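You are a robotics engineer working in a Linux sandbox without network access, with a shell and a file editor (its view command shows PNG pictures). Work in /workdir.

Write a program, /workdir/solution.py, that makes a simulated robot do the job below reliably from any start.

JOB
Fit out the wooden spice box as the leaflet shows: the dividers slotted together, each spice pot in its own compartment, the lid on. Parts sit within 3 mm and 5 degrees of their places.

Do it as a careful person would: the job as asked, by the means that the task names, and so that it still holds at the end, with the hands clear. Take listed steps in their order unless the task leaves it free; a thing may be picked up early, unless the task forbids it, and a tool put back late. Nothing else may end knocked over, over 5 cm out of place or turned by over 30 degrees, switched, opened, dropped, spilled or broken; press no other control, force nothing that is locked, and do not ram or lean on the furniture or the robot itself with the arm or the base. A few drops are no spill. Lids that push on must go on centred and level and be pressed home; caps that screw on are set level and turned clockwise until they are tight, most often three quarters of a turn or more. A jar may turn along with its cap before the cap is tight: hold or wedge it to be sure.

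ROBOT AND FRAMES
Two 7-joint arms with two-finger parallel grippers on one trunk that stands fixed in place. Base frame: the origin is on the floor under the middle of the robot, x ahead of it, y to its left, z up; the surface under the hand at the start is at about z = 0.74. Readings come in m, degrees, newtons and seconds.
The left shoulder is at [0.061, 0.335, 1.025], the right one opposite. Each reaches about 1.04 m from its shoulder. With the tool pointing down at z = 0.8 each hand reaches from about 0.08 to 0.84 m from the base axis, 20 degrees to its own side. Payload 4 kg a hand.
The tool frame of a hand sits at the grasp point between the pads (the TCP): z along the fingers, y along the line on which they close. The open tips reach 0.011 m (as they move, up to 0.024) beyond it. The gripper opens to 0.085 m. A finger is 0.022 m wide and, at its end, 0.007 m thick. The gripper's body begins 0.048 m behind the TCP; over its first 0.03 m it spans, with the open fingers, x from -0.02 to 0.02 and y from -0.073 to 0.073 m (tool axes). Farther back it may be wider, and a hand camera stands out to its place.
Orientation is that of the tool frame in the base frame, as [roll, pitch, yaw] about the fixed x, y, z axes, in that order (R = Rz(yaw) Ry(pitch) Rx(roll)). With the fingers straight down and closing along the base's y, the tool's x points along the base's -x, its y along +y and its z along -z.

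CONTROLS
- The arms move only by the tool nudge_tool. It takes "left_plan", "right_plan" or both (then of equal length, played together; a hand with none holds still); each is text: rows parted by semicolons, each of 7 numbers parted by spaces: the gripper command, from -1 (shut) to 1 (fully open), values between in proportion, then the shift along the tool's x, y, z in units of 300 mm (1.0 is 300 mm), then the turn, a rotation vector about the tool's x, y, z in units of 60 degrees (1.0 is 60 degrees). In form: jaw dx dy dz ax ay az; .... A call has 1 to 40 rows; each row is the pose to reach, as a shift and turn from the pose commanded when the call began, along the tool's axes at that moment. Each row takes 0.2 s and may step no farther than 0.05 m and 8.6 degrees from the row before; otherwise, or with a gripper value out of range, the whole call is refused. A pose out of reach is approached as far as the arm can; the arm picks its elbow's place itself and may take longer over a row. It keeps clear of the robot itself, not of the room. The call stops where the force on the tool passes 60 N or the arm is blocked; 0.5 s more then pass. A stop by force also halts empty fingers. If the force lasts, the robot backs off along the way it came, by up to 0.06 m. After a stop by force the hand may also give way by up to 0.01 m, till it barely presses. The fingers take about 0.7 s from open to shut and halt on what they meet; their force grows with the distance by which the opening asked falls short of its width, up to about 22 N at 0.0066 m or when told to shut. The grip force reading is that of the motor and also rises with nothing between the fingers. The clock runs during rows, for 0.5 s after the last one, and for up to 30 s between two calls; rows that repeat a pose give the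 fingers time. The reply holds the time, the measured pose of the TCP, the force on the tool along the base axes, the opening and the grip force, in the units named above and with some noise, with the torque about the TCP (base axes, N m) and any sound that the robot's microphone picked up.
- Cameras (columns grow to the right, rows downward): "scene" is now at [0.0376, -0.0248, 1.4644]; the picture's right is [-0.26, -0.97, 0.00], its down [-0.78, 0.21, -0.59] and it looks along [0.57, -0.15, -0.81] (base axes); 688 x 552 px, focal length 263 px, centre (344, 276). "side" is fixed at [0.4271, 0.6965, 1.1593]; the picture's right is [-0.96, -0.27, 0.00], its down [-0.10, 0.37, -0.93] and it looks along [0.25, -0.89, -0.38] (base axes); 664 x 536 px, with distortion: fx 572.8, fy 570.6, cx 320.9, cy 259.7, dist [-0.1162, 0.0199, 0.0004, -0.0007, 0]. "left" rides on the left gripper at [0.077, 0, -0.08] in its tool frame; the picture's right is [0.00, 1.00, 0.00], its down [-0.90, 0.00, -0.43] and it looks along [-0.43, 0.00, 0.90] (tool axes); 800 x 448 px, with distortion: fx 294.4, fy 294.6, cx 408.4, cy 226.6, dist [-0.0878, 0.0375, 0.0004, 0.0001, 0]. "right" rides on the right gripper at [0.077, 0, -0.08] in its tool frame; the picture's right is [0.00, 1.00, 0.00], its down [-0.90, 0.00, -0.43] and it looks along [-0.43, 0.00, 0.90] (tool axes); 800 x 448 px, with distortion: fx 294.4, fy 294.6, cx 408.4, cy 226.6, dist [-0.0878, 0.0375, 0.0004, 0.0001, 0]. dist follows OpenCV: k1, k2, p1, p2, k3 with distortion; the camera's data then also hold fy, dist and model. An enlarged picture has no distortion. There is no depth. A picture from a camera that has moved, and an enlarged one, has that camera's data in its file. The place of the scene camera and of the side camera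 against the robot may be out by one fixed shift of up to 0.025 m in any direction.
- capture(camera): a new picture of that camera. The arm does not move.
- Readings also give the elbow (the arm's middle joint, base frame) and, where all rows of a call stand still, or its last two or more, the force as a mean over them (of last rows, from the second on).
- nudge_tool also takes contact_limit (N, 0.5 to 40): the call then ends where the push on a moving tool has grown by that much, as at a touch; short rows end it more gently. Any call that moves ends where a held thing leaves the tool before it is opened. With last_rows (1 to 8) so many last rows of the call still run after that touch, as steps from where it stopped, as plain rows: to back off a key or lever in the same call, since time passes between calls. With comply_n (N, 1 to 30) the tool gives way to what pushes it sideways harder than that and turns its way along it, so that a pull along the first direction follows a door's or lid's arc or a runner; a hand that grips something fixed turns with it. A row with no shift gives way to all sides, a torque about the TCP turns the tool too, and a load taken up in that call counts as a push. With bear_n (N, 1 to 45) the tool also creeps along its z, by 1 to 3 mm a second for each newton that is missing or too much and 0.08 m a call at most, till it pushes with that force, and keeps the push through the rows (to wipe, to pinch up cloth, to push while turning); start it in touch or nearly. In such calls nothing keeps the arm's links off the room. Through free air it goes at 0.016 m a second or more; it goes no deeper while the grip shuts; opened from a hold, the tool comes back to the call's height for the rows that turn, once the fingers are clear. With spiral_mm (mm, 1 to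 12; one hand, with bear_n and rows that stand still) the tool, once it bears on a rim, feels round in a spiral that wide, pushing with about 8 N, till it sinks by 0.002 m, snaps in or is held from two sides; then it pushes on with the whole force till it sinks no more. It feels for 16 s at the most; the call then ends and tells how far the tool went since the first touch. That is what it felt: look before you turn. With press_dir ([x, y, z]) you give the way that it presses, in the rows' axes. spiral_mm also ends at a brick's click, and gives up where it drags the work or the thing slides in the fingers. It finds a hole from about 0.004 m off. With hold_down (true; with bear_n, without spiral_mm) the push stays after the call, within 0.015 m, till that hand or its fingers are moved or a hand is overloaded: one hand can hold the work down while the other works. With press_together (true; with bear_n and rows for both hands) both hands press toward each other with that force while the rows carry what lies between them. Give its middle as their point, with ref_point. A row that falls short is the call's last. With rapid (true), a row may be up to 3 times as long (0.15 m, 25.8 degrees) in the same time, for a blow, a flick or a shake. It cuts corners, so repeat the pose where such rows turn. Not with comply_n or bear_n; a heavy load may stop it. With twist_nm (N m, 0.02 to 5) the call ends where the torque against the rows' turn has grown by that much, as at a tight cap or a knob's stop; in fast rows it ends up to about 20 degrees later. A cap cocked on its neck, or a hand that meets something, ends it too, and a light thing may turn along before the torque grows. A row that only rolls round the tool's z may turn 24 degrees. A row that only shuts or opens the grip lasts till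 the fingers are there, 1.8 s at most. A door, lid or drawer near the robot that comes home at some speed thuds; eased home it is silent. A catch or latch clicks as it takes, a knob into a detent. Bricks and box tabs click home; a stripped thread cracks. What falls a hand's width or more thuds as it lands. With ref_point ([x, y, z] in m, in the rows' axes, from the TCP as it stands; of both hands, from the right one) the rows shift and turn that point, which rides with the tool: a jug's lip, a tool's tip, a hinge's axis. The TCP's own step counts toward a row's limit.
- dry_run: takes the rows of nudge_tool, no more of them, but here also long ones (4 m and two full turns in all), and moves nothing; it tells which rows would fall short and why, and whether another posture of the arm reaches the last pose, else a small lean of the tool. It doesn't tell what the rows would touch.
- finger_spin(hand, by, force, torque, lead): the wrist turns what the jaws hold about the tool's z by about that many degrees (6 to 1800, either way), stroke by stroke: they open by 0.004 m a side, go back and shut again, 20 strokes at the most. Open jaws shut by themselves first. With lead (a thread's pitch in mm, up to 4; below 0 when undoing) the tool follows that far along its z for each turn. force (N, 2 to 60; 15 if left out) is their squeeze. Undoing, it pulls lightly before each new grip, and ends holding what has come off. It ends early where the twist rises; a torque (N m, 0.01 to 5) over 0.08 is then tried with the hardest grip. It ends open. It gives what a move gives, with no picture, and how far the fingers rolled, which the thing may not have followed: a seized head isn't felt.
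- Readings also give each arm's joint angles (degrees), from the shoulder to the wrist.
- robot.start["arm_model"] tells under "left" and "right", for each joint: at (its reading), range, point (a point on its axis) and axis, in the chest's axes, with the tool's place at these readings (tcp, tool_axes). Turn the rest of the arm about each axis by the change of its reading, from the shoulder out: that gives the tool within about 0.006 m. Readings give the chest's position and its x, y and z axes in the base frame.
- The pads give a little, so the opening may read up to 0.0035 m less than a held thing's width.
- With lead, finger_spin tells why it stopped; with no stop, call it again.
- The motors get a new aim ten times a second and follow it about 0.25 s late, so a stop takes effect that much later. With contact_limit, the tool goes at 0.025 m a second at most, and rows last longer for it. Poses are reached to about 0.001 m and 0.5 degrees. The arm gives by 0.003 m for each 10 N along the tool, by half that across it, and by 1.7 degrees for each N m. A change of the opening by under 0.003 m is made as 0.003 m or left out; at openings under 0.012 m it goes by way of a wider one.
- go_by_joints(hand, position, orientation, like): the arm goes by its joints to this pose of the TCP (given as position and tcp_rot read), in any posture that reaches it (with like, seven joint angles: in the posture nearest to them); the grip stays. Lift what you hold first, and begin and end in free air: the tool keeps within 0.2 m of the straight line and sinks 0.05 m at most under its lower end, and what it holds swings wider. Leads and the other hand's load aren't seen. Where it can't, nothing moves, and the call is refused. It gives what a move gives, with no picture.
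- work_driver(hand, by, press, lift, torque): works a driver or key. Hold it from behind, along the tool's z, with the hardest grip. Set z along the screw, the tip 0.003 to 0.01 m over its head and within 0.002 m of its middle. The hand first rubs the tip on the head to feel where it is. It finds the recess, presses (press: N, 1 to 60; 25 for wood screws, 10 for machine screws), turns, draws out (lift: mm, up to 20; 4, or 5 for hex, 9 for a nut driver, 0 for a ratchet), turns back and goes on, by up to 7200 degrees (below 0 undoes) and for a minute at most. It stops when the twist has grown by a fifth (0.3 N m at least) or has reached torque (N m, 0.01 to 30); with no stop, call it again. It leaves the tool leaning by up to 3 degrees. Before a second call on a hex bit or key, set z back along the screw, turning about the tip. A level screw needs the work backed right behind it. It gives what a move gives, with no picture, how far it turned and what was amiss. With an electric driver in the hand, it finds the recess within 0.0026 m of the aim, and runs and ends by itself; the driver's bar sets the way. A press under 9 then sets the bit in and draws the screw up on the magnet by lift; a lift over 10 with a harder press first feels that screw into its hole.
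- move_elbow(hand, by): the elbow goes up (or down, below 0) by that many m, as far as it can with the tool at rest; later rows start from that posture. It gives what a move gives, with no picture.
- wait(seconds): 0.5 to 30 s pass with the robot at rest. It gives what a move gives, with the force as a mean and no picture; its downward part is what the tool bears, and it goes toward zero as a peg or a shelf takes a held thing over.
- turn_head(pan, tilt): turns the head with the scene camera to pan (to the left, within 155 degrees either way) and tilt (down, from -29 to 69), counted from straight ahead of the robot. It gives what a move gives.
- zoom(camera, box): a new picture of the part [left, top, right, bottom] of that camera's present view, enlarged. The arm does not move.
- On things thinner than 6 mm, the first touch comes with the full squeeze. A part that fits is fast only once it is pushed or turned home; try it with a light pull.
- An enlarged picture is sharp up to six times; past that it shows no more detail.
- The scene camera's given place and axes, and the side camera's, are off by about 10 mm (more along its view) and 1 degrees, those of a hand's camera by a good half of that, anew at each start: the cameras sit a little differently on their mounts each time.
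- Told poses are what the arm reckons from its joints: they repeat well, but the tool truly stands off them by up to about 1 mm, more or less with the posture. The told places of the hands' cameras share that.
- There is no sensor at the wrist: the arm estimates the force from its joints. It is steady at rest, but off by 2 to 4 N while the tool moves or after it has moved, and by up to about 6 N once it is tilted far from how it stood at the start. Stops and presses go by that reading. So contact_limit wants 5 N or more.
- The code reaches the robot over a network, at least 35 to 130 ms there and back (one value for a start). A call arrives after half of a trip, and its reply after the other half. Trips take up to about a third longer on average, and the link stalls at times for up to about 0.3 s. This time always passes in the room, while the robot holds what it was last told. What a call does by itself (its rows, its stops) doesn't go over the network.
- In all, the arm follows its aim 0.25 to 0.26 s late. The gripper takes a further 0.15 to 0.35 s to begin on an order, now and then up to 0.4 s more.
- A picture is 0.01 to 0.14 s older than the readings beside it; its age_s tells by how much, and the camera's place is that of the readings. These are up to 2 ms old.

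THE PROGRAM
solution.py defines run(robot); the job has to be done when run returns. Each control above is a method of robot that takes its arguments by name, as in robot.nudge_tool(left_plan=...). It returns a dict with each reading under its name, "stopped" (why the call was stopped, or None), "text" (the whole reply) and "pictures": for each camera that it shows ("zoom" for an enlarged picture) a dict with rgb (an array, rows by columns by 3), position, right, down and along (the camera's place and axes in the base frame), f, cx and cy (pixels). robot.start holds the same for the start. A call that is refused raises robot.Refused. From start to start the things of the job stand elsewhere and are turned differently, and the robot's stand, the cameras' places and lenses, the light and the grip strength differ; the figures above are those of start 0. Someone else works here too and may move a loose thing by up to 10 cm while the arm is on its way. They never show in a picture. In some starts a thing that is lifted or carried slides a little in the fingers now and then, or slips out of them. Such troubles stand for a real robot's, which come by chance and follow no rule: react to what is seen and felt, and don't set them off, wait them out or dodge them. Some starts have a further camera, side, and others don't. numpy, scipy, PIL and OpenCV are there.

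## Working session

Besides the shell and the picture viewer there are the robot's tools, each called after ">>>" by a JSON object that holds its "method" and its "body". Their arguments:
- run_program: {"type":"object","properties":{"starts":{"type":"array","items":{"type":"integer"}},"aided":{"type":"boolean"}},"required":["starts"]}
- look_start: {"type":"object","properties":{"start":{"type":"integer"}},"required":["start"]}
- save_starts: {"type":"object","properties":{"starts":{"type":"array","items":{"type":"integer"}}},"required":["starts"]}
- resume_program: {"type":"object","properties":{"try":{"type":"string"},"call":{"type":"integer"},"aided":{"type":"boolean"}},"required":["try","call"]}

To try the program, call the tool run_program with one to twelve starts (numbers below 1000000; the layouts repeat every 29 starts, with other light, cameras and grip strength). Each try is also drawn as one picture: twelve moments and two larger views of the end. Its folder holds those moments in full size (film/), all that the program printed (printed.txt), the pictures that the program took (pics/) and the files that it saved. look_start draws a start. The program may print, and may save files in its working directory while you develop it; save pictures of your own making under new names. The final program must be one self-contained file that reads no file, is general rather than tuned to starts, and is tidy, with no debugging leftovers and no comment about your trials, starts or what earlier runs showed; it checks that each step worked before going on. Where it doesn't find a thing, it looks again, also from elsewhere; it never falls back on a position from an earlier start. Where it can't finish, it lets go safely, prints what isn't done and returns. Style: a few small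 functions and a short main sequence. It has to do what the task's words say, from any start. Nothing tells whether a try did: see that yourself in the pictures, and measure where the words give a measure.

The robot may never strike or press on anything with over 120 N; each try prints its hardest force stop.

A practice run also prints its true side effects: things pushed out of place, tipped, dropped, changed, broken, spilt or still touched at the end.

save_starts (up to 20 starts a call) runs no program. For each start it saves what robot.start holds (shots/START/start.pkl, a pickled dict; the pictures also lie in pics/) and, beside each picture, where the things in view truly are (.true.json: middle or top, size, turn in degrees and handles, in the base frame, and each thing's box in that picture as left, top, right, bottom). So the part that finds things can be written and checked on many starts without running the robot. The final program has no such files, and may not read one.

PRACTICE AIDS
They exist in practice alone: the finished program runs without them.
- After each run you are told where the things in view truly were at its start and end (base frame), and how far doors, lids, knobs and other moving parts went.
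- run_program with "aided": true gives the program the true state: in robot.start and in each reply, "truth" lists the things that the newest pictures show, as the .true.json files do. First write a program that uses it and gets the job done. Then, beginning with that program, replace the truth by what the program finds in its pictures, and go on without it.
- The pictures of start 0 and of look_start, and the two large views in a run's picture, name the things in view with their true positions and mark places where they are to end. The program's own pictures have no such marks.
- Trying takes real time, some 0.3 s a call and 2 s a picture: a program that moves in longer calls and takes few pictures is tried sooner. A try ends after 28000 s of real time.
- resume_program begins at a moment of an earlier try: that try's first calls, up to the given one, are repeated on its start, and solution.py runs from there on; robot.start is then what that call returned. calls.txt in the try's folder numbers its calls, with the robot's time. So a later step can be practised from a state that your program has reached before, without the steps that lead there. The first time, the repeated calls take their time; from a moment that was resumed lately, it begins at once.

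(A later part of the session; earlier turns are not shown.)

>>> {"method": "run_program", "body": {"starts": [2,4,9,15,17,22,23,25], "aided": true}}

```text
start 2: the program ran to its end; ended at 346 s after 282 calls; force stops 0; side effects: none; picture: runs/007_start2/film.png
truly, at the start (base frame, m): spice box middle [0.595, -0.077, 0.774], turned -91.0 degrees; slotted divider middle [0.425, 0.174, 0.77], turned -102.0 degrees; slotted divider middle [0.459, 0.167, 0.77], turned -102.0 degrees; slotted divider middle [0.492, 0.16, 0.77], turned -102.0 degrees; slotted divider middle [0.525, 0.153, 0.77], turned -102.0 degrees; turmeric pot middle [0.44, -0.518, 0.765], turned 83.0 degrees; chilli pot middle [0.441, -0.308, 0.765], turned 113.0 degrees; coriander pot middle [0.656, -0.274, 0.765], turned 145.0 degrees; cardamom pot middle [0.708, -0.51, 0.765], turned 176.0 degrees; salt pot middle [0.358, -0.417, 0.765], turned -154.0 degrees; mustard pot middle [0.692, -0.405, 0.765], turned 176.0 degrees; cumin pot middle [0.379, -0.199, 0.765], turned 6.0 degrees; rock salt pot middle [0.749, 0.004, 0.765], turned -178.0 degrees; mace pot middle [0.589, -0.384, 0.765], turned -166.0 degrees; glazed lid middle [0.777, 0.191, 0.758], turned -165.0 degrees; divider rest middle [0.475, 0.164, 0.752], turned -102.0 degrees
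truly, at the end (base frame, m): spice box middle [0.595, -0.077, 0.774], turned -91.0 degrees; slotted divider middle [0.596, -0.044, 0.768], turned -1.0 degrees; slotted divider middle [0.562, -0.077, 0.768], turned -91.0 degrees; slotted divider middle [0.594, -0.11, 0.768], turned -1.0 degrees; slotted divider middle [0.628, -0.077, 0.768], turned -91.0 degrees; turmeric pot middle [0.661, -0.012, 0.774], turned 137.0 degrees; chilli pot middle [0.66, -0.078, 0.774], turned -139.0 degrees; coriander pot middle [0.661, -0.143, 0.774], turned 156.0 degrees; cardamom pot middle [0.595, -0.011, 0.774], turned -137.0 degrees; salt pot middle [0.366, -0.476, 0.765], turned -154.0 degrees; mustard pot middle [0.594, -0.143, 0.774], turned -158.0 degrees; cumin pot middle [0.529, -0.01, 0.774], turned 107.0 degrees; rock salt pot middle [0.53, -0.075, 0.774], turned -174.0 degrees; mace pot middle [0.528, -0.142, 0.774], turned -139.0 degrees; glazed lid middle [0.596, -0.077, 0.82], turned 179.0 degrees; green mould lid middle [0.5, 0.39, 0.75], turned -90.0 degrees
rows 2 real 0.9 t 319.1 [ 0.5253 -0.0119  0.8907] h 34.7 l 20.0 [ 10.   37.1 -37.6  98.   40.   36.6 -32.7] w 0.0256 F [-1.6, -1.1, 0.2] None []
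   TRUE cumin pot ([0.529, -0.01, 0.774], 107.0, 0, [0.749, 0.8])
   goal [ 0.5302 -0.0099  0.774 ]
right rows 12 real 1.7 t 322.3 [ 0.4187 -0.4204  1.0492] h 0.0 l 20.0 [-60.6  -3.6 -37.5 112.2 -12.4  52.8  29. ] w 0.0256 F [-0.7, 0.0, 0.8] None []
left rows 11 real 1.9 t 325.8 [0.7694 0.1941 0.9115] h -11.4 l 20.0 [ 20.3  50.   22.2  59.2 -21.7  54.4  12.3] w 0.04 F [0.4, -2.0, 1.0] None []
left rows 3 real 1.0 t 327.8 [0.772  0.1936 0.8202] h -11.4 l 20.0 [ 19.5  56.   19.3  64.2 -23.3  43.4  14.4] w 0.04 F [0.5, 0.7, 1.5] None []
  settle [-0.3  1.5 -1. ] [0.15 0.28 0.31]
left rows 4 real 0.8 t 330.3 [0.7718 0.1932 0.7839] h -11.4 l 20.0 [ 19.1  58.7  18.   65.5 -23.9  39.2  15.2] w 0.04 F [0.3, -1.2, 1.2] None []
left rows 2 real 1.2 t 331.9 [0.7717 0.1928 0.7841] h -11.4 l 20.0 [ 19.   58.7  18.   65.5 -23.9  39.2  15.2] w 0.022 F [-0.2, -2.4, 1.3] None []
   TRUE glazed lid ([0.777, 0.192, 0.758], -165.0, 0, [0.74, 0.776])
left rows 5 real 1.5 t 333.5 [0.7715 0.1929 0.8809] h -11.4 l 20.0 [ 20.3  52.   21.7  61.1 -22.6  50.6  13.2] w 0.022 F [1.1, -1.0, -2.8] None []
left rows 9 real 2.3 t 335.9 [ 0.5904 -0.0739  0.8801] h -27.4 l 20.0 [ 50.8  44.8  21.8  76.5 -17.3  42.2   0.7] w 0.022 F [-1.0, -1.8, -3.6] None []
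  settle [ 0.1  0.8 -1.6] [0.14 0.27 0.17]
   TRUE glazed lid ([0.596, -0.076, 0.855], 180.0, 0, [0.836, 0.873])
left rows 1 real 0.6 t 337.8 [ 0.5915 -0.0747  0.8612] h -27.4 l 20.0 [ 50.3  46.2  20.9  77.5 -17.9  39.6   1.1] w 0.022 F [-0.5, 0.3, -4.6] None []
left rows 6 real 2.5 t 339.8 [ 0.5907 -0.0741  0.8461] h -27.4 l 20.0 [ 50.   47.3  20.2  78.5 -18.1  37.6   1.4] w 0.022 F [1.0, -0.2, -2.9] stopped in row 6 (left hand): the force on the tool changed by as much as was asked; the commanded pose now lies on the row's line, as far along as the tool got []
  tip z 0.8239754421969171
left rows 2 real 1.4 t 341.2 [ 0.5914 -0.0747  0.8459] h -27.4 l 20.0 [ 49.9  47.4  20.2  78.3 -18.1  37.7   1.4] w 0.0404 F [1.2, -1.8, -0.4] None []
left rows 2 real 0.6 t 342.1 [ 0.5914 -0.0742  0.9259] h -27.4 l 20.0 [ 50.6  42.   22.   72.8 -15.4  48.4  -0.8] w 0.04 F [-1.0, -0.7, -0.4] None []
   TRUE glazed lid ([0.596, -0.077, 0.82], 179.0, 0, [0.802, 0.838])
left rows 14 real 2.4 t 346.3 [0.4205 0.4191 1.0507] h 0.0 l 20.0 [ 33.2  -7.6  47.  114.2   1.1  51.4  13.9] w 0.0404 F [-2.4, -1.0, 1.0] None []

start 4: the program ran to its end; ended at 318 s after 282 calls; force stops 0; side effects: none; picture: runs/007_start4/film.png
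truly, at the start (base frame, m): spice box middle [0.532, -0.001, 0.774], turned -92.0 degrees; slotted divider middle [0.573, 0.249, 0.77], turned -83.0 degrees; slotted divider middle [0.606, 0.253, 0.77], turned -83.0 degrees; slotted divider middle [0.64, 0.257, 0.77], turned -83.0 degrees; slotted divider middle [0.674, 0.262, 0.77], turned -83.0 degrees; turmeric pot middle [0.602, -0.277, 0.765], turned 106.0 degrees; chilli pot middle [0.748, -0.173, 0.765], turned 132.0 degrees; coriander pot middle [0.747, -0.089, 0.765], turned 173.0 degrees; cardamom pot middle [0.757, -0.391, 0.765], turned 96.0 degrees; salt pot middle [0.454, -0.286, 0.765], turned 173.0 degrees; mustard pot middle [0.648, -0.193, 0.765], turned -119.0 degrees; cumin pot middle [0.739, -0.275, 0.765], turned 164.0 degrees; rock salt pot middle [0.628, -0.439, 0.765], turned -88.0 degrees; mace pot middle [0.43, -0.415, 0.765], turned -136.0 degrees; glazed lid middle [0.866, 0.216, 0.758], turned -87.0 degrees; divider rest middle [0.623, 0.255, 0.752], turned -83.0 degrees
truly, at the end (base frame, m): spice box middle [0.535, 0.04, 0.774], turned -76.0 degrees; slotted divider middle [0.516, 0.113, 0.803], turned 25.0 degrees; slotted divider middle [0.502, 0.033, 0.768], turned -76.0 degrees; slotted divider middle [0.531, 0.044, 0.798], turned -2.0 degrees; slotted divider middle [0.566, 0.048, 0.768], turned -76.0 degrees; turmeric pot middle [0.515, -0.001, 0.801], turned 153.0 degrees; chilli pot middle [0.586, 0.096, 0.774], turned -160.0 degrees; coriander pot middle [0.768, -0.005, 0.765], turned 171.0 degrees; cardamom pot middle [0.535, 0.084, 0.812], turned 147.0 degrees; salt pot middle [0.484, -0.043, 0.775], turned -76.0 degrees; mustard pot middle [0.554, -0.027,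 0.774], turned -11.0 degrees; cumin pot middle [0.481, 0.068, 0.827], turned -156.0 degrees; rock salt pot middle [0.467, 0.032, 0.775], turned 14.0 degrees; mace pot middle [0.396, -0.035, 0.766], turned 103.0 degrees; glazed lid middle [0.536, -0.004, 0.843], turned -91.0 degrees; green mould lid middle [0.55, 0.44, 0.75], turned -90.0 degrees
ows 2 real 1.1 t 290.0 [0.4676 0.0675 0.9502] h 44.6 l 20.0 [ 14.5  34.3 -46.6  94.1  39.8  44.1 -31.3] w 0.0259 F [-0.4, 0.1, -0.1] None []
   TRUE cumin pot ([0.48, 0.07, 0.83], -157.0, 10, [0.799, 0.861])
   goal [0.4683 0.0673 0.774 ]
right rows 13 real 2.0 t 294.0 [ 0.4217 -0.4187  1.0375] h 0.0 l 20.0 [-65.5  -3.2 -41.2 114.7 -15.7  49.4  32.1] w 0.0259 F [-0.2, 0.4, 0.2] None []
left rows 13 real 1.7 t 297.3 [0.8586 0.2175 0.9136] h -8.4 l 21.0 [ 13.1  65.2  26.6  26.  -26.3  70.3   7.1] w 0.04 F [0.0, 1.6, 0.6] None []
left rows 3 real 0.7 t 298.6 [0.8619 0.217  0.825 ] h -8.4 l 21.0 [ 14.1  68.7  24.5  35.  -26.8  58.1   9.8] w 0.04 F [-0.6, -0.2, 1.3] None []
  settle [0.9 0.5 1.7] [ 0.08 -0.11 -0.06]
left rows 4 real 0.8 t 301.1 [0.861  0.2173 0.7856] h -8.4 l 21.0 [ 14.8  71.2  26.   37.1 -29.7  54.4  11.4] w 0.04 F [-1.2, -0.3, 1.7] None []
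left rows 2 real 1.2 t 302.6 [0.8608 0.2169 0.787 ] h -8.4 l 21.0 [ 14.8  71.1  26.   37.1 -29.6  54.5  11.5] w 0.0216 F [-1.3, -0.3, 1.5] None []
   TRUE glazed lid ([0.866, 0.216, 0.758], -87.0, 0, [0.74, 0.776])
left rows 5 real 1.5 t 304.3 [0.8613 0.2174 0.8839] h -8.4 l 21.0 [ 13.6  66.5  26.8  28.9 -27.3  66.5   8.1] w 0.0213 F [0.6, 0.9, -2.6] None []
left rows 10 real 4.6 t 307.7 [ 5.286e-01 -3.000e-04  8.828e-01] h -13.4 l 21.0 [ 61.9  36.2  33.6  98.  -20.2  31.9  -8.5] w 0.0213 F [0.7, -0.2, -3.5] None []
  settle [ 1.8 -0.3  0.6] [ 0.02 -0.31  0.24]
   TRUE glazed lid ([0.533, 0.0, 0.854], -88.0, 11, [0.811, 0.897])
left rows 1 real 1.2 t 309.6 [ 0.5302 -0.0019  0.8744] h -13.4 l 21.0 [ 62.2  37.2  33.9  98.8 -22.   29.8  -6.6] w 0.0216 F [-1.6, -0.2, 15.3] None []
left rows 6 real 3.4 t 311.3 [ 0.5319 -0.0038  0.8703] h -13.4 l 21.0 [ 62.   37.6  33.4  99.2 -22.4  28.5  -6.7] w 0.0224 F [1.5, 0.1, 2.0] stopped in row 5 (left hand): the force on the tool changed by as much as was asked; the commanded pose now lies on the row's line, as far along as the tool got []
  tip z 0.8486045929418815
left rows 2 real 3.5 t 314.0 [ 0.5314 -0.0038  0.8703] h -13.4 l 21.0 [ 62.1  37.5  33.4  99.4 -22.3  28.3  -6.7] w 0.04 F [-0.3, -0.4, -0.6] None []
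left rows 2 real 0.5 t 314.9 [ 0.5285 -0.0022  0.9482] h -13.4 l 21.0 [ 65.3  31.1  38.1  94.1 -17.1  40.1 -10.2] w 0.04 F [-0.8, 1.1, 0.2] None []
   TRUE glazed lid ([0.536, -0.004, 0.843], -91.0, 12, [0.795, 0.892])
left rows 12 real 1.6 t 318.0 [0.4199 0.4184 1.0401] h 0.0 l 20.0 [ 52.3 -13.2  61.8 117.1   8.9  48.4   6.5] w 0.04 F [-1.1, -0.3, 0.7] None []

start 9: the program ran to its end; ended at 348 s after 278 calls; force stops 0; side effects: none; picture: runs/007_start9/film.png
truly, at the start (base frame, m): spice box middle [0.599, 0.016, 0.774], turned -95.0 degrees; slotted divider middle [0.43, 0.295, 0.77], turned -76.0 degrees; slotted divider middle [0.463, 0.303, 0.77], turned -76.0 degrees; slotted divider middle [0.496, 0.311, 0.77], turned -76.0 degrees; slotted divider middle [0.529, 0.319, 0.77], turned -76.0 degrees; turmeric pot middle [0.684, -0.247, 0.765], turned -8.0 degrees; chilli pot middle [0.657, -0.426, 0.765], turned -69.0 degrees; coriander pot middle [0.363, -0.256, 0.765], turned -35.0 degrees; cardamom pot middle [0.642, -0.341, 0.765], turned -155.0 degrees; salt pot middle [0.516, -0.43, 0.765], turned 37.0 degrees; mustard pot middle [0.553, -0.193, 0.765], turned 117.0 degrees; cumin pot middle [0.409, 0.073, 0.765], turned -118.0 degrees; rock salt pot middle [0.719, -0.156, 0.765], turned -103.0 degrees; mace pot middle [0.372, -0.146, 0.765], turned -173.0 degrees; glazed lid middle [0.841, 0.298, 0.758], turned -75.0 degrees; divider rest middle [0.479, 0.307, 0.752], turned -76.0 degrees
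truly, at the end (base frame, m): spice box middle [0.599, 0.016, 0.774], turned -95.0 degrees; slotted divider middle [0.601, 0.049, 0.768], turned -5.0 degrees; slotted divider middle [0.566, 0.019, 0.768], turned -95.0 degrees; slotted divider middle [0.596, -0.018, 0.768], turned -5.0 degrees; slotted divider middle [0.632, 0.013, 0.768], turned -95.0 degrees; turmeric pot middle [0.672, 0.075, 0.774], turned 18.0 degrees; chilli pot middle [0.666, 0.01, 0.774], turned -31.0 degrees; coriander pot middle [0.363, -0.256, 0.765], turned -35.0 degrees; cardamom pot middle [0.634, -0.412, 0.765], turned -155.0 degrees; salt pot middle [0.6, 0.014, 0.774], turned 80.0 degrees; mustard pot middle [0.594, -0.051, 0.774], turned 129.0 degrees; cumin pot middle [0.539, 0.087, 0.774], turned -125.0 degrees; rock salt pot middle [0.534, 0.021, 0.774], turned -81.0 degrees; mace pot middle [0.526, -0.046, 0.774], turned -81.0 degrees; glazed lid middle [0.838, 0.295, 0.758], turned -77.0 degrees; green mould lid middle [0.5, 0.49, 0.75], turned -90.0 degrees
 20.0 [ 30.2  47.  -18.   88.5  27.5  27.9 -21.1] w 0.0261 F [-1.8, 0.0, 1.5] None []
right rows 2 real 1.0 t 320.6 [0.5355 0.084  0.8902] h 41.5 l 20.0 [ 27.7  40.8 -22.4  84.4  23.7  38.6 -17.1] w 0.0261 F [-0.3, 1.7, 0.4] None []
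   TRUE cumin pot ([0.539, 0.087, 0.774], -125.0, 0, [0.749, 0.8])
   goal [0.539  0.0875 0.774 ]
right rows 14 real 2.0 t 324.3 [ 0.4191 -0.421   1.0496] h 0.0 l 20.0 [-24.2  -3.8  -3.8 113.2  -9.2  51.8  25.1] w 0.0261 F [-0.8, 0.5, -1.4] None []
left rows 12 real 1.9 t 327.4 [0.8323 0.2967 0.9135] h -2.7 l 20.0 [  8.6  58.2  20.6  40.9 -20.2  63.1   8.2] w 0.0399 F [-0.3, 1.5, -0.6] None []
left rows 3 real 0.9 t 328.9 [0.8359 0.2956 0.8228] h -2.7 l 20.0 [  8.8  63.   18.6  47.5 -21.1  51.7  10. ] w 0.0399 F [0.5, 1.0, -1.2] None []
  settle [ 0.2 -2.6  1.2] [-0.01 -0.2   0.02]
left rows 4 real 0.9 t 331.7 [0.8359 0.2959 0.7862] h -2.7 l 20.0 [  8.6  65.5  17.8  48.9 -21.4  47.8  10.6] w 0.0399 F [0.9, 0.7, 0.6] None []
left rows 2 real 1.6 t 333.4 [0.8358 0.296  0.7864] h -2.7 l 20.0 [  8.6  65.4  17.9  48.9 -21.4  47.9  10.5] w 0.0216 F [0.5, 3.9, -1.4] None []
   TRUE glazed lid ([0.84, 0.296, 0.758], -75.0, 0, [0.74, 0.776])
left rows 5 real 1.4 t 335.0 [0.8356 0.2954 0.8631] h -2.7 l 20.0 [  9.1  60.8  20.3  44.7 -21.5  56.9   9.5] w 0.0 F [0.8, 1.7, -0.9] stopped in row 5 (left hand): the held thing left the tool; the commanded pose is now the measured one []
left rows 10 real 1.7 t 337.7 [0.5938 0.0185 0.8818] h -22.7 l 20.0 [ 43.4  38.5  19.1  88.7 -15.9  35.1   4. ] w 0.0 F [1.3, 2.8, 0.0] None []
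  settle [-0.3  0.1 -0.1] [-0.13 -0.06 -0.12]
   TRUE glazed lid ([0.838, 0.295, 0.758], -77.0, 0, [0.74, 0.776])
left rows 1 real 0.6 t 339.8 [0.5947 0.0181 0.8622] h -22.7 l 20.0 [ 42.6  40.1  18.   89.6 -16.6  32.4   4.6] w 0.0 F [-0.3, 2.6, 0.5] None []
left rows 6 real 1.1 t 341.8 [0.5943 0.0181 0.8367] h -22.7 l 20.0 [ 41.8  42.3  16.6  90.9 -17.4  28.9   5.3] w 0.0 F [0.5, 1.1, 0.5] None []
  tip z 0.8146313186883408
left rows 2 real 1.2 t 343.6 [0.5942 0.0181 0.8367] h -22.7 l 20.0 [ 41.8  42.3  16.6  90.9 -17.4  28.9   5.3] w 0.0399 F [0.5, 1.1, 0.6] None []
left rows 2 real 0.7 t 344.7 [0.5934 0.0186 0.9175] h -22.7 l 20.0 [ 43.5  35.8  19.5  86.2 -14.2  40.3   2.6] w 0.0399 F [0.1, 1.7, -0.7] None []
   TRUE glazed lid ([0.838, 0.295, 0.758], -77.0, 0, [0.74, 0.776])
left rows 12 real 1.8 t 347.9 [0.4184 0.4199 1.0503] h 0.0 l 20.0 [ 24.3  -6.8  40.2 114.4  -1.9  51.4  17.5] w 0.0399 F [1.1, 1.1, -1.0] None []

start 15: the program ran to its end; ended at 341 s after 286 calls; force stops 0; side effects: none; picture: runs/007_start15/film.png
truly, at the start (base frame, m): spice box middle [0.67, 0.023, 0.774], turned -96.0 degrees; slotted divider middle [0.478, 0.283, 0.77], turned -67.0 degrees; slotted divider middle [0.509, 0.296, 0.77], turned -67.0 degrees; slotted divider middle [0.541, 0.309, 0.77], turned -67.0 degrees; slotted divider middle [0.572, 0.322, 0.77], turned -67.0 degrees; turmeric pot middle [0.765, -0.154, 0.765], turned -122.0 degrees; chilli pot middle [0.648, -0.388, 0.765], turned 99.0 degrees; coriander pot middle [0.467, -0.138, 0.765], turned 46.0 degrees; cardamom pot middle [0.62, -0.161, 0.765], turned 149.0 degrees; salt pot middle [0.601, -0.259, 0.765], turned 40.0 degrees; mustard pot middle [0.503, -0.414, 0.765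], turned 159.0 degrees; cumin pot middle [0.477, 0.033, 0.765], turned -28.0 degrees; rock salt pot middle [0.754, -0.37, 0.765], turned -142.0 degrees; mace pot middle [0.368, -0.176, 0.765], turned -92.0 degrees; glazed lid middle [0.883, 0.317, 0.758], turned 180.0 degrees; divider rest middle [0.525, 0.302, 0.752], turned -67.0 degrees
truly, at the end (base frame, m): spice box middle [0.67, 0.023, 0.774], turned -96.0 degrees; slotted divider middle [0.673, 0.056, 0.768], turned -6.0 degrees; slotted divider middle [0.637, 0.026, 0.768], turned -96.0 degrees; slotted divider middle [0.666, -0.01, 0.768], turned -6.0 degrees; slotted divider middle [0.703, 0.019, 0.768], turned -96.0 degrees; turmeric pot middle [0.744, 0.08, 0.774], turned -105.0 degrees; chilli pot middle [0.738, 0.015, 0.774], turned 131.0 degrees; coriander pot middle [0.73, -0.051, 0.774], turned 42.0 degrees; cardamom pot middle [0.679, 0.088, 0.774], turned 167.0 degrees; salt pot middle [0.671, 0.022, 0.774], turned 62.0 degrees; mustard pot middle [0.665, -0.043, 0.774], turned -165.0 degrees; cumin pot middle [0.612, 0.095, 0.774], turned -32.0 degrees; rock salt pot middle [0.605, 0.029, 0.774], turned -104.0 degrees; mace pot middle [0.598, -0.036, 0.774], turned 0.0 degrees; glazed lid middle [0.669, 0.022, 0.82], turned 174.0 degrees; green mould lid middle [0.55, 0.49, 0.75], turned -90.0 degrees
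34.1 51.9 -6.3 73.8  8.1 34.5 -4.9] w 0.0256 F [2.4, -0.5, -1.3] None []
right rows 2 real 1.0 t 311.8 [0.6088 0.0919 0.892 ] h 38.0 l 20.0 [33.7 46.4 -7.3 68.9  7.3 45.3 -4. ] w 0.0256 F [0.5, -0.2, -1.9] None []
   TRUE cumin pot ([0.612, 0.095, 0.774], -32.0, 0, [0.749, 0.8])
   goal [0.6113 0.0955 0.774 ]
right rows 15 real 2.0 t 315.5 [ 0.4185 -0.4218  1.0509] h 0.0 l 20.0 [ -6.2  -4.4  13.  113.5  -7.1  51.9  22.5] w 0.0256 F [1.2, -0.4, -1.4] None []
left rows 13 real 2.5 t 319.6 [0.8741 0.3171 0.913 ] h -1.3 l 22.0 [ 0.3 65.9 -1.9 23.6  1.4 68.5  0.5] w 0.04 F [0.6, -0.8, -1.3] None []
left rows 3 real 0.7 t 320.9 [0.8776 0.3166 0.8261] h -1.3 l 22.0 [ 0.2 69.  -1.8 32.6  1.5 56.1  0.4] w 0.04 F [0.5, -0.1, 1.5] None []
  settle [-0.8 -0.6  1.1] [-0.09  0.   -0.28]
left rows 4 real 0.8 t 323.4 [0.8769 0.3165 0.7855] h -1.3 l 22.0 [ 0.2 71.5 -1.8 34.4  1.5 52.1  0.3] w 0.04 F [2.1, 1.7, 2.3] None []
left rows 2 real 2.0 t 325.7 [0.8767 0.3164 0.7865] h -1.3 l 22.0 [ 0.3 71.4 -1.7 34.5  1.5 52.1  0.3] w 0.022 F [1.8, 3.7, 2.8] None []
   TRUE glazed lid ([0.883, 0.315, 0.758], 180.0, 0, [0.74, 0.776])
left rows 5 real 1.6 t 327.5 [0.8762 0.3155 0.8826] h -1.3 l 22.0 [ 0.4 66.9 -1.7 26.9  1.3 64.3  0.4] w 0.022 F [3.3, 1.5, -4.9] None []
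left rows 10 real 2.3 t 330.1 [0.663  0.0237 0.8814] h -7.3 l 22.0 [ 33.9  44.7   5.7  75.    7.2  40.6 -27.9] w 0.022 F [2.1, 1.4, -2.5] None []
  settle [-1.4 -0.4 -1.3] [ 0.12  0.19 -0.11]
   TRUE glazed lid ([0.669, 0.022, 0.852], 174.0, 0, [0.834, 0.871])
left rows 1 real 1.3 t 332.7 [0.6629 0.0238 0.8618] h -7.3 l 22.0 [ 33.8  46.    5.7  76.2   7.2  38.  -28.1] w 0.022 F [2.5, -0.2, -3.7] None []
left rows 6 real 2.4 t 334.7 [0.6634 0.024  0.8484] h -7.3 l 22.0 [ 33.8  47.    5.8  77.1   7.3  35.9 -28.3] w 0.022 F [1.8, -0.5, -0.4] stopped in row 6 (left hand): the force on the tool changed by as much as was asked; the commanded pose now lies on the row's line, as far along as the tool got []
  tip z 0.8266111794176806
left rows 2 real 1.4 t 336.1 [0.6634 0.024  0.8485] h -7.3 l 22.0 [ 33.8  47.    5.8  77.1   7.3  35.9 -28.3] w 0.04 F [1.4, -0.1, 1.0] None []
left rows 2 real 0.6 t 337.1 [0.6631 0.024  0.9278] h -7.3 l 22.0 [ 33.4  41.6   5.1  71.7   6.8  46.7 -26.5] w 0.04 F [2.8, -1.1, 0.2] None []
   TRUE glazed lid ([0.669, 0.022, 0.82], 174.0, 0, [0.802, 0.838])
left rows 13 real 2.1 t 341.1 [0.4207 0.4192 1.0497] h -0.0 l 20.0 [ -2.5  -4.2  16.  113.4  -6.7  51.9  22.3] w 0.04 F [3.0, -0.2, 0.7] None []

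start 17: the program ran to its end; ended at 311 s after 282 calls; force stops 0; side effects: none; picture: runs/007_start17/film.png
truly, at the start (base frame, m): spice box middle [0.635, -0.021, 0.774], turned -83.0 degrees; slotted divider middle [0.439, 0.305, 0.77], turned -126.0 degrees; slotted divider middle [0.466, 0.285, 0.77], turned -126.0 degrees; slotted divider middle [0.493, 0.264, 0.77], turned -126.0 degrees; slotted divider middle [0.521, 0.244, 0.77], turned -126.0 degrees; turmeric pot middle [0.628, -0.351, 0.765], turned 122.0 degrees; chilli pot middle [0.713, -0.418, 0.765], turned 177.0 degrees; coriander pot middle [0.528, -0.214, 0.765], turned 73.0 degrees; cardamom pot middle [0.729, -0.273, 0.765], turned -57.0 degrees; salt pot middle [0.51, -0.393, 0.765], turned 62.0 degrees; mustard pot middle [0.801, 0.049, 0.765], turned -92.0 degrees; cumin pot middle [0.4, -0.027, 0.765], turned 11.0 degrees; rock salt pot middle [0.611, -0.212, 0.765], turned 179.0 degrees; mace pot middle [0.371, -0.209, 0.765], turned 98.0 degrees; glazed lid middle [0.838, 0.298, 0.758], turned -104.0 degrees; divider rest middle [0.48, 0.274, 0.752], turned -126.0 degrees
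truly, at the end (base frame, m): spice box middle [0.616, 0.0, 0.774], turned -96.0 degrees; slotted divider middle [0.62, 0.033, 0.768], turned -6.0 degrees; slotted divider middle [0.583, 0.003, 0.768], turned -96.0 degrees; slotted divider middle [0.62, -0.009, 0.797], turned -2.0 degrees; slotted divider middle [0.649, -0.003, 0.768], turned -96.0 degrees; turmeric pot middle [0.688, 0.059, 0.774], turned 153.0 degrees; chilli pot middle [0.682, -0.006, 0.774], turned -160.0 degrees; coriander pot middle [0.528, -0.214, 0.765], turned 73.0 degrees; cardamom pot middle [0.631, 0.068, 0.783], turned -52.0 degrees; salt pot middle [0.543, 0.018, 0.812], turned 73.0 degrees; mustard pot middle [0.611, -0.066, 0.774], turned -109.0 degrees; cumin pot middle [0.551, 0.072, 0.782], turned 78.0 degrees; rock salt pot middle [0.551, -0.039, 0.819], turned -167.0 degrees; mace pot middle [0.539, -0.062, 0.774], turned 175.0 degrees; glazed lid middle [0.646, -0.022, 0.839], turned -176.0 degrees; green mould lid middle [0.55, 0.49, 0.75], turned -90.0 degrees
5 t 285.8 [0.5576 0.0464 0.9645] h 36.6 l 20.0 [ 21.8  34.6 -27.1  82.6  26.1  45.6 -19.8] w 0.0261 F [2.5, -1.2, -0.2] None []
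   TRUE cumin pot ([0.551, 0.072, 0.782], 78.0, 62, [0.738, 0.826])
   goal [0.5614 0.0365 0.774 ]
right rows 13 real 2.0 t 289.2 [ 0.4164 -0.4079  1.0388] h 0.0 l 20.0 [-26.1  -5.5  -6.4 117.8 -11.6  46.8  26. ] w 0.0261 F [2.2, -1.4, -1.1] None []
left rows 12 real 1.7 t 292.1 [0.8304 0.297  0.9129] h -2.7 l 20.0 [ 10.4  58.6  26.7  41.3 -26.4  64.2  10.9] w 0.0399 F [-2.2, 1.0, -0.3] None []
left rows 3 real 0.8 t 293.3 [0.8339 0.2964 0.8232] h -2.7 l 20.0 [ 10.6  63.2  24.2  48.  -27.5  52.8  13.3] w 0.0399 F [-2.8, 1.4, -0.7] None []
  settle [ 0.6 -1.7  0.7] [-0.09  0.1  -0.21]
left rows 4 real 0.8 t 295.9 [0.8332 0.2969 0.7855] h -2.7 l 20.0 [ 10.4  65.7  23.1  49.7 -28.   48.7  14.2] w 0.0399 F [-0.2, -0.1, 1.2] None []
left rows 2 real 1.2 t 297.4 [0.833  0.2971 0.7856] h -2.7 l 20.0 [ 10.4  65.7  23.2  49.7 -28.   48.7  14.1] w 0.0215 F [-1.3, 0.0, 0.9] None []
   TRUE glazed lid ([0.838, 0.297, 0.758], -104.0, 0, [0.74, 0.776])
left rows 5 real 1.6 t 299.0 [0.8325 0.2967 0.8817] h -2.7 l 20.0 [ 10.8  60.1  26.6  44.  -27.4  60.3  12.1] w 0.0211 F [1.1, -1.4, -3.5] None []
left rows 10 real 4.1 t 301.6 [ 0.6321 -0.0177  0.8828] h -71.7 l 20.0 [ 25.6  47.2   2.2  68.6 -20.6  52.1  58.7] w 0.0211 F [-0.5, 0.1, -4.3] None []
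  settle [-1.1 -1.   0.5] [-0.04 -0.21 -0.11]
   TRUE glazed lid ([0.635, -0.021, 0.855], -176.0, 0, [0.836, 0.873])
left rows 1 real 1.7 t 303.5 [ 0.6335 -0.0173  0.8676] h -71.7 l 20.0 [ 25.   48.4   1.5  69.3 -21.2  50.2  59.5] w 0.0224 F [2.4, -0.9, 4.7] None []
left rows 6 real 3.6 t 305.0 [ 0.6367 -0.0178  0.8667] h -71.7 l 20.0 [ 24.5  48.5   0.9  69.6 -21.1  49.1  59.9] w 0.0228 F [1.1, -0.9, -0.6] stopped in row 5 (left hand): the force on the tool changed by as much as was asked; the commanded pose now lies on the row's line, as far along as the tool got []
  tip z 0.8447613946186824
left rows 2 real 1.7 t 306.4 [ 0.6365 -0.0179  0.8663] h -71.7 l 20.0 [ 24.5  48.5   0.8  69.7 -21.1  49.   59.9] w 0.0399 F [-1.5, 0.5, -1.1] None []
left rows 2 real 0.7 t 307.5 [ 0.6359 -0.0169  0.9468] h -71.7 l 20.0 [ 24.9  43.7   1.7  63.6 -19.1  59.3  55.9] w 0.0399 F [-0.2, 2.3, -2.1] None []
   TRUE glazed lid ([0.646, -0.022, 0.839], -176.0, 9, [0.801, 0.877])
left rows 13 real 1.8 t 310.8 [0.4209 0.4213 1.0417] h 0.0 l 20.0 [  7.1  -4.5  26.4 115.2  -7.4  49.7  23.2] w 0.0399 F [1.2, 1.5, -0.6] None []

start 22: the program ran to its end; ended at 337 s after 282 calls; force stops 0; side effects: none; picture: runs/007_start22/film.png
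truly, at the start (base frame, m): spice box middle [0.678, 0.014, 0.774], turned -86.0 degrees; slotted divider middle [0.496, 0.304, 0.77], turned -107.0 degrees; slotted divider middle [0.529, 0.294, 0.77], turned -107.0 degrees; slotted divider middle [0.561, 0.284, 0.77], turned -107.0 degrees; slotted divider middle [0.594, 0.274, 0.77], turned -107.0 degrees; turmeric pot middle [0.622, -0.325, 0.765], turned 99.0 degrees; chilli pot middle [0.783, -0.262, 0.765], turned -38.0 degrees; coriander pot middle [0.592, -0.161, 0.765], turned -68.0 degrees; cardamom pot middle [0.686, -0.222, 0.765], turned -153.0 degrees; salt pot middle [0.744, -0.433, 0.765], turned 177.0 degrees; mustard pot middle [0.541, -0.297, 0.765], turned -150.0 degrees; cumin pot middle [0.461, -0.1, 0.765], turned -152.0 degrees; rock salt pot middle [0.776, -0.172, 0.765], turned -69.0 degrees; mace pot middle [0.488, 0.037, 0.765], turned -152.0 degrees; glazed lid middle [0.913, 0.31, 0.758], turned -66.0 degrees; divider rest middle [0.545, 0.289, 0.752], turned -107.0 degrees
truly, at the end (base frame, m): spice box middle [0.679, 0.014, 0.774], turned -86.0 degrees; slotted divider middle [0.673, 0.067, 0.799], turned 23.0 degrees; slotted divider middle [0.646, 0.011, 0.768], turned -86.0 degrees; slotted divider middle [0.683, -0.001, 0.804], turned 14.0 degrees; slotted divider middle [0.711, 0.016, 0.768], turned -86.0 degrees; turmeric pot middle [0.748, 0.054, 0.798], turned 157.0 degrees; chilli pot middle [0.751, -0.002, 0.804], turned -31.0 degrees; coriander pot middle [0.745, -0.051, 0.774], turned -56.0 degrees; cardamom pot middle [0.688, 0.045, 0.815], turned -128.0 degrees; salt pot middle [0.689, -0.121, 0.765], turned -163.0 degrees; mustard pot middle [0.684, -0.055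, 0.774], turned -130.0 degrees; cumin pot middle [0.602, 0.082, 0.814], turned -142.0 degrees; rock salt pot middle [0.617, -0.001, 0.774], turned -35.0 degrees; mace pot middle [0.618, -0.058, 0.774], turned -167.0 degrees; glazed lid middle [0.679, 0.011, 0.847], turned -87.0 degrees; divider rest middle [0.545, 0.289, 0.752], turned -107.0 degrees
2] None []
right rows 2 real 1.3 t 306.0 [0.6017 0.082  0.9481] h 36.9 l 20.0 [ 23.7  42.5 -25.8  71.   23.8  48.3 -15.2] w 0.026 F [0.8, -2.3, -2.3] None []
   TRUE cumin pot ([0.601, 0.082, 0.815], -142.0, 3, [0.787, 0.842])
   goal [0.6076 0.0752 0.774 ]
right rows 14 real 1.8 t 309.6 [ 0.4173 -0.4154  1.0266] h -0.0 l 20.0 [-31.7  -3.3  -9.  118.1 -15.1  46.4  31.4] w 0.026 F [0.1, 0.7, -0.9] None []
left rows 13 real 2.2 t 313.7 [0.9019 0.3104 0.9114] h -1.7 l 28.0 [  5.2  65.8  19.4  27.  -20.3  60.8   5.9] w 0.0399 F [1.3, -1.7, -0.1] None []
left rows 3 real 1.1 t 315.8 [0.9048 0.3105 0.8194] h -1.7 l 28.0 [  5.7  70.1  17.7  34.5 -20.8  49.2   7.9] w 0.0399 F [-0.5, 0.2, 1.7] None []
  settle [-0.1  0.5 -0.5] [0.09 0.1  0.03]
left rows 4 real 0.9 t 318.6 [0.9048 0.3102 0.7825] h -1.7 l 28.0 [  5.7  72.5  17.   36.  -21.   45.3   8.5] w 0.0399 F [0.1, -0.4, 2.2] None []
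left rows 2 real 1.2 t 320.2 [0.9048 0.3102 0.7828] h -1.7 l 28.0 [  5.6  72.4  17.   36.  -21.   45.3   8.5] w 0.0219 F [0.3, -0.4, 2.4] None []
   TRUE glazed lid ([0.913, 0.31, 0.758], -66.0, 0, [0.74, 0.776])
left rows 5 real 2.2 t 322.9 [0.9059 0.3094 0.8844] h -1.7 l 28.0 [  5.1  67.5  18.   28.2 -19.2  57.9   5.8] w 0.0219 F [1.2, 0.0, -3.1] None []
left rows 10 real 4.7 t 326.5 [0.6704 0.0165 0.8804] h -21.7 l 28.0 [ 37.7  43.   16.   83.  -16.2  28.    5.4] w 0.0219 F [2.1, -0.6, -1.9] None []
  settle [-0.  -0.5 -0.1] [ 0.   -0.    0.18]
   TRUE glazed lid ([0.678, 0.014, 0.856], -86.0, 3, [0.831, 0.88])
left rows 1 real 1.6 t 328.6 [0.6716 0.0143 0.8714] h -21.7 l 28.0 [ 37.3  43.7  15.1  83.8 -16.5  25.6   5.8] w 0.0219 F [-2.1, 0.3, 11.0] None []
left rows 6 real 3.5 t 330.3 [0.6723 0.0139 0.8691] h -21.7 l 28.0 [ 37.3  43.8  14.8  84.5 -16.4  24.2   5.7] w 0.0216 F [0.6, 0.0, 1.1] stopped in row 5 (left hand): the force on the tool changed by as much as was asked; the commanded pose now lies on the row's line, as far along as the tool got []
  tip z 0.8486064969520395
left rows 2 real 3.1 t 331.7 [0.6729 0.0134 0.8679] h -21.7 l 28.0 [ 37.3  43.9  14.8  84.4 -16.4  24.1   5.7] w 0.0399 F [0.9, -0.9, 0.1] None []
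left rows 2 real 1.0 t 333.5 [0.6713 0.014  0.9475] h -21.7 l 28.0 [ 38.8  38.   17.6  79.6 -13.9  35.    3.4] w 0.0399 F [-0.4, -1.3, 0.4] None []
   TRUE glazed lid ([0.679, 0.011, 0.847], -87.0, 7, [0.813, 0.881])
left rows 13 real 1.7 t 336.8 [0.4171 0.4186 1.0388] h 0.0 l 20.0 [ 16.5  -6.2  33.9 117.   -4.6  48.1  20.1] w 0.0399 F [0.6, -1.4, 1.8] None []

start 23: the program ran to its end; ended at 331 s after 282 calls; force stops 0; side effects: none; picture: runs/007_start23/film.png
truly, at the start (base frame, m): spice box middle [0.565, -0.086, 0.774], turned 4.0 degrees; slotted divider middle [0.561, 0.153, 0.77], turned -60.0 degrees; slotted divider middle [0.59, 0.17, 0.77], turned -60.0 degrees; slotted divider middle [0.62, 0.187, 0.77], turned -60.0 degrees; slotted divider middle [0.649, 0.204, 0.77], turned -60.0 degrees; turmeric pot middle [0.746, -0.469, 0.765], turned 73.0 degrees; chilli pot middle [0.497, -0.469, 0.765], turned -168.0 degrees; coriander pot middle [0.734, -0.164, 0.765], turned -170.0 degrees; cardamom pot middle [0.736, -0.3, 0.765], turned -69.0 degrees; salt pot middle [0.615, -0.335, 0.765], turned 28.0 degrees; mustard pot middle [0.478, -0.301, 0.765], turned -14.0 degrees; cumin pot middle [0.873, -0.469, 0.765], turned 40.0 degrees; rock salt pot middle [0.752, -0.064, 0.765], turned 145.0 degrees; mace pot middle [0.724, -0.378, 0.765], turned 86.0 degrees; glazed lid middle [0.871, 0.21, 0.758], turned -78.0 degrees; divider rest middle [0.605, 0.178, 0.752], turned -60.0 degrees
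truly, at the end (base frame, m): spice box middle [0.565, -0.086, 0.774], turned 4.0 degrees; slotted divider middle [0.564, -0.053, 0.768], turned 4.0 degrees; slotted divider middle [0.532, -0.089, 0.768], turned -86.0 degrees; slotted divider middle [0.568, -0.119, 0.768], turned 4.0 degrees; slotted divider middle [0.598, -0.084, 0.768], turned -86.0 degrees; turmeric pot middle [0.626, -0.015, 0.774], turned 113.0 degrees; chilli pot middle [0.524, -0.414, 0.765], turned -167.0 degrees; coriander pot middle [0.635, -0.146, 0.774], turned -167.0 degrees; cardamom pot middle [0.56, -0.019, 0.774], turned -40.0 degrees; salt pot middle [0.564, -0.085, 0.774], turned 54.0 degrees; mustard pot middle [0.569, -0.151, 0.774], turned 1.0 degrees; cumin pot middle [0.494, -0.023, 0.774], turned 84.0 degrees; rock salt pot middle [0.499, -0.09, 0.774], turned 153.0 degrees; mace pot middle [0.505, -0.155, 0.774], turned 111.0 degrees; glazed lid middle [0.566, -0.085, 0.823], turned -87.0 degrees; green mould lid middle [0.6, 0.39, 0.75], turned -90.0 degrees
ight rows 2 real 0.6 t 302.0 [ 0.4891 -0.0267  0.893 ] h 35.6 l 22.0 [ 30.   26.6  -6.5 108.6   6.4  22.9  -4.9] w 0.026 F [-0.6, -0.5, 0.0] None []
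   TRUE cumin pot ([0.494, -0.023, 0.774], 84.0, 0, [0.749, 0.8])
   goal [ 0.4946 -0.0248  0.774 ]
right rows 11 real 2.1 t 305.6 [ 0.4191 -0.4197  1.0486] h 0.0 l 20.0 [ -6.9  -4.2  12.3 113.7  -7.6  51.7  23. ] w 0.026 F [0.4, -1.2, -0.4] None []
left rows 13 real 2.3 t 308.9 [0.8621 0.2112 0.9093] h -8.8 l 22.0 [ 14.9  65.9  33.3  26.7 -33.1  69.6   8.3] w 0.04 F [-0.6, 0.2, 0.2] None []
left rows 3 real 0.8 t 310.2 [0.8664 0.2099 0.8216] h -8.8 l 22.0 [ 16.6  70.   32.9  35.1 -35.9  58.3  12.1] w 0.04 F [0.1, 0.5, 1.2] None []
  settle [-0.2 -0.2 -1.9] [-0.   -0.    0.27]
left rows 4 real 1.2 t 313.6 [0.8654 0.2112 0.7835] h -8.8 l 22.0 [ 16.6  72.2  31.8  37.  -36.2  54.4  13. ] w 0.04 F [-0.2, -0.2, -0.4] None []
left rows 2 real 1.3 t 315.1 [0.8653 0.2108 0.7835] h -8.8 l 22.0 [ 16.6  72.2  31.8  37.  -36.2  54.4  13. ] w 0.0216 F [-0.3, -1.2, -0.6] None []
   TRUE glazed lid ([0.871, 0.21, 0.758], -78.0, 0, [0.74, 0.776])
left rows 5 real 1.9 t 316.8 [0.8648 0.212  0.8802] h -8.8 l 22.0 [ 15.3  67.1  32.6  29.8 -33.3  65.7   9.5] w 0.0216 F [0.1, 1.0, -3.8] None []
left rows 11 real 3.9 t 320.4 [ 0.5609 -0.0841  0.8808] h -16.8 l 22.0 [ 65.6  45.9  39.   82.1 -28.3  40.8  -5.8] w 0.0216 F [0.1, 0.4, -4.0] None []
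  settle [ 1.4  0.4 -1.1] [-0.18  0.05  0.1 ]
   TRUE glazed lid ([0.566, -0.085, 0.855], -88.0, 0, [0.837, 0.874])
left rows 1 real 1.5 t 323.1 [ 0.5593 -0.0852  0.8612] h -16.8 l 22.0 [ 65.2  47.3  37.8  83.3 -29.1  38.2  -5.5] w 0.0216 F [1.6, 0.7, -4.1] None []
left rows 6 real 2.3 t 324.9 [ 0.5601 -0.0837  0.8507] h -16.8 l 22.0 [ 64.9  48.1  37.3  83.9 -29.7  36.9  -5.1] w 0.0216 F [0.3, 1.3, -1.5] stopped in row 5 (left hand): the force on the tool changed by as much as was asked; the commanded pose now lies on the row's line, as far along as the tool got []
  tip z 0.8289112126039436
left rows 2 real 1.6 t 326.3 [ 0.5601 -0.0847  0.8509] h -16.8 l 22.0 [ 64.9  48.1  37.3  83.7 -29.7  37.   -5.2] w 0.04 F [0.1, 0.7, -0.3] None []
left rows 2 real 0.6 t 327.3 [ 0.5596 -0.0843  0.931 ] h -16.8 l 22.0 [ 66.3  42.5  40.8  78.5 -25.   47.4  -8.3] w 0.04 F [1.1, 1.2, -0.7] None []
   TRUE glazed lid ([0.566, -0.085, 0.823], -87.0, 2, [0.802, 0.844])
left rows 14 real 1.9 t 330.9 [0.4197 0.4198 1.0501] h 0.0 l 20.0 [ 57.7 -14.5  64.2 114.2  12.7  52.9   1.9] w 0.04 F [0.3, 0.6, -0.7] None []

start 25: the program ran to its end; ended at 352 s after 286 calls; force stops 0; side effects: none; picture: runs/007_start25/film.png
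truly, at the start (base frame, m): spice box middle [0.64, 0.02, 0.774], turned -90.0 degrees; slotted divider middle [0.486, 0.322, 0.77], turned -107.0 degrees; slotted divider middle [0.519, 0.312, 0.77], turned -107.0 degrees; slotted divider middle [0.551, 0.302, 0.77], turned -107.0 degrees; slotted divider middle [0.584, 0.293, 0.77], turned -107.0 degrees; turmeric pot middle [0.529, -0.289, 0.765], turned -169.0 degrees; chilli pot middle [0.711, -0.436, 0.765], turned -156.0 degrees; coriander pot middle [0.794, 0.095, 0.765], turned 99.0 degrees; cardamom pot middle [0.678, -0.336, 0.765], turned -98.0 degrees; salt pot middle [0.77, -0.252, 0.765], turned 158.0 degrees; mustard pot middle [0.413, 0.007, 0.765], turned 59.0 degrees; cumin pot middle [0.607, -0.19, 0.765], turned 5.0 degrees; rock salt pot middle [0.725, -0.144, 0.765], turned -64.0 degrees; mace pot middle [0.765, -0.336, 0.765], turned 26.0 degrees; glazed lid middle [0.882, 0.302, 0.758], turned 20.0 degrees; divider rest middle [0.535, 0.307, 0.752], turned -107.0 degrees
truly, at the end (base frame, m): spice box middle [0.64, 0.02, 0.774], turned -90.0 degrees; slotted divider middle [0.639, 0.053, 0.768], turned 0.0 degrees; slotted divider middle [0.607, 0.02, 0.768], turned -90.0 degrees; slotted divider middle [0.639, -0.013, 0.768], turned 0.0 degrees; slotted divider middle [0.673, 0.02, 0.768], turned -90.0 degrees; turmeric pot middle [0.705, 0.086, 0.774], turned -141.0 degrees; chilli pot middle [0.706, 0.02, 0.774], turned -118.0 degrees; coriander pot middle [0.707, -0.045, 0.774], turned 94.0 degrees; cardamom pot middle [0.639, 0.086, 0.774], turned -62.0 degrees; salt pot middle [0.64, 0.02, 0.774], turned -177.0 degrees; mustard pot middle [0.64, -0.045, 0.774], turned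 42.0 degrees; cumin pot middle [0.574, 0.087, 0.774], turned 28.0 degrees; rock salt pot middle [0.574, 0.021, 0.774], turned -44.0 degrees; mace pot middle [0.573, -0.045, 0.774], turned 55.0 degrees; glazed lid middle [0.641, 0.02, 0.82], turned 0.0 degrees; green mould lid middle [0.55, 0.49, 0.75], turned -90.0 degrees
 h 39.4 l 20.0 [ 28.6  49.5 -18.2  82.5  26.   31.6 -18.9] w 0.026 F [2.5, 0.8, -2.1] None []
right rows 2 real 0.9 t 321.7 [0.5691 0.0827 0.8915] h 39.4 l 20.0 [ 27.   43.5 -21.6  78.3  22.7  41.9 -15.6] w 0.026 F [2.5, 1.7, -1.4] None []
   TRUE cumin pot ([0.574, 0.087, 0.774], 28.0, 0, [0.749, 0.8])
   goal [0.574 0.086 0.774]
right rows 14 real 1.8 t 325.3 [ 0.4191 -0.4212  1.0499] h 0.0 l 20.0 [-24.7  -3.7  -4.2 113.1  -9.1  52.   24.8] w 0.026 F [0.5, 2.2, -1.0] None []
left rows 13 real 1.8 t 328.7 [0.874  0.3034 0.9128] h -2.3 l 22.0 [ 2.8 65.6  5.6 24.1 -5.6 68.3  2. ] w 0.04 F [-0.1, -1.0, -0.1] None []
left rows 3 real 1.1 t 330.9 [0.8767 0.3033 0.8235] h -2.3 l 22.0 [ 3.  68.9  5.1 33.2 -5.7 55.8  2.6] w 0.04 F [-1.4, 0.2, -0.1] None []
  settle [0.4 1.1 1.7] [ 0.18 -0.21 -0.02]
left rows 4 real 1.3 t 334.3 [0.8764 0.3037 0.7859] h -2.3 l 22.0 [ 3.  71.1  4.9 35.3 -5.7 51.6  2.8] w 0.04 F [-1.1, -1.1, 0.2] None []
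left rows 2 real 1.3 t 335.9 [0.8763 0.3033 0.7856] h -2.3 l 22.0 [ 3.  71.1  4.8 35.3 -5.8 51.6  2.8] w 0.0216 F [-2.3, -2.8, 0.3] None []
   TRUE glazed lid ([0.882, 0.303, 0.758], 20.0, 0, [0.74, 0.776])
left rows 5 real 1.5 t 337.7 [0.8763 0.3032 0.8823] h -2.3 l 22.0 [ 2.8 66.7  5.2 27.3 -5.3 64.1  2.1] w 0.0216 F [-1.0, -1.4, -3.5] None []
left rows 10 real 2.9 t 341.1 [0.6355 0.0229 0.8811] h -22.3 l 22.0 [31.5 40.9  3.8 82.7  0.6 34.8 -7.4] w 0.0216 F [-1.2, -2.0, -6.0] None []
  settle [ 0.9  0.7 -0.5] [0.25 0.11 0.18]
   TRUE glazed lid ([0.641, 0.021, 0.854], 1.0, 0, [0.835, 0.872])
left rows 1 real 0.9 t 343.4 [0.6357 0.0235 0.8618] h -22.3 l 22.0 [31.4 42.5  3.7 83.8  0.6 32.1 -7.5] w 0.0216 F [-0.5, -1.2, -5.2] None []
left rows 6 real 2.5 t 345.3 [0.6352 0.0231 0.8502] h -22.3 l 22.0 [31.4 43.4  3.6 84.4  0.6 30.6 -7.5] w 0.0216 F [-1.9, -1.7, -5.1] stopped in row 6 (left hand): the force on the tool changed by as much as was asked; the commanded pose now lies on the row's line, as far along as the tool got []
  tip z 0.8283807159996532
left rows 2 real 1.5 t 346.8 [0.6355 0.023  0.8504] h -22.3 l 22.0 [31.4 43.4  3.6 84.4  0.6 30.6 -7.5] w 0.04 F [-1.7, -1.2, -0.8] None []
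left rows 2 real 1.0 t 348.5 [0.635  0.0221 0.9297] h -22.3 l 22.0 [31.4 37.6  3.6 79.   0.8 41.8 -7.3] w 0.04 F [-0.1, 0.9, -2.3] None []
   TRUE glazed lid ([0.641, 0.02, 0.82], 0.0, 0, [0.802, 0.838])
left rows 12 real 2.0 t 351.9 [0.4196 0.4196 1.051 ] h -0.0 l 20.0 [  0.4  -4.7  18.4 113.6  -5.7  51.7  20.8] w 0.04 F [-2.3, -1.7, -0.6] None []
```

```bash
cd /workdir; ls runs
```

```text
002_start1
004_start0
005_start0
006_start0
007_start15
007_start17
007_start2
007_start22
007_start23
007_start25
007_start4
007_start9
```

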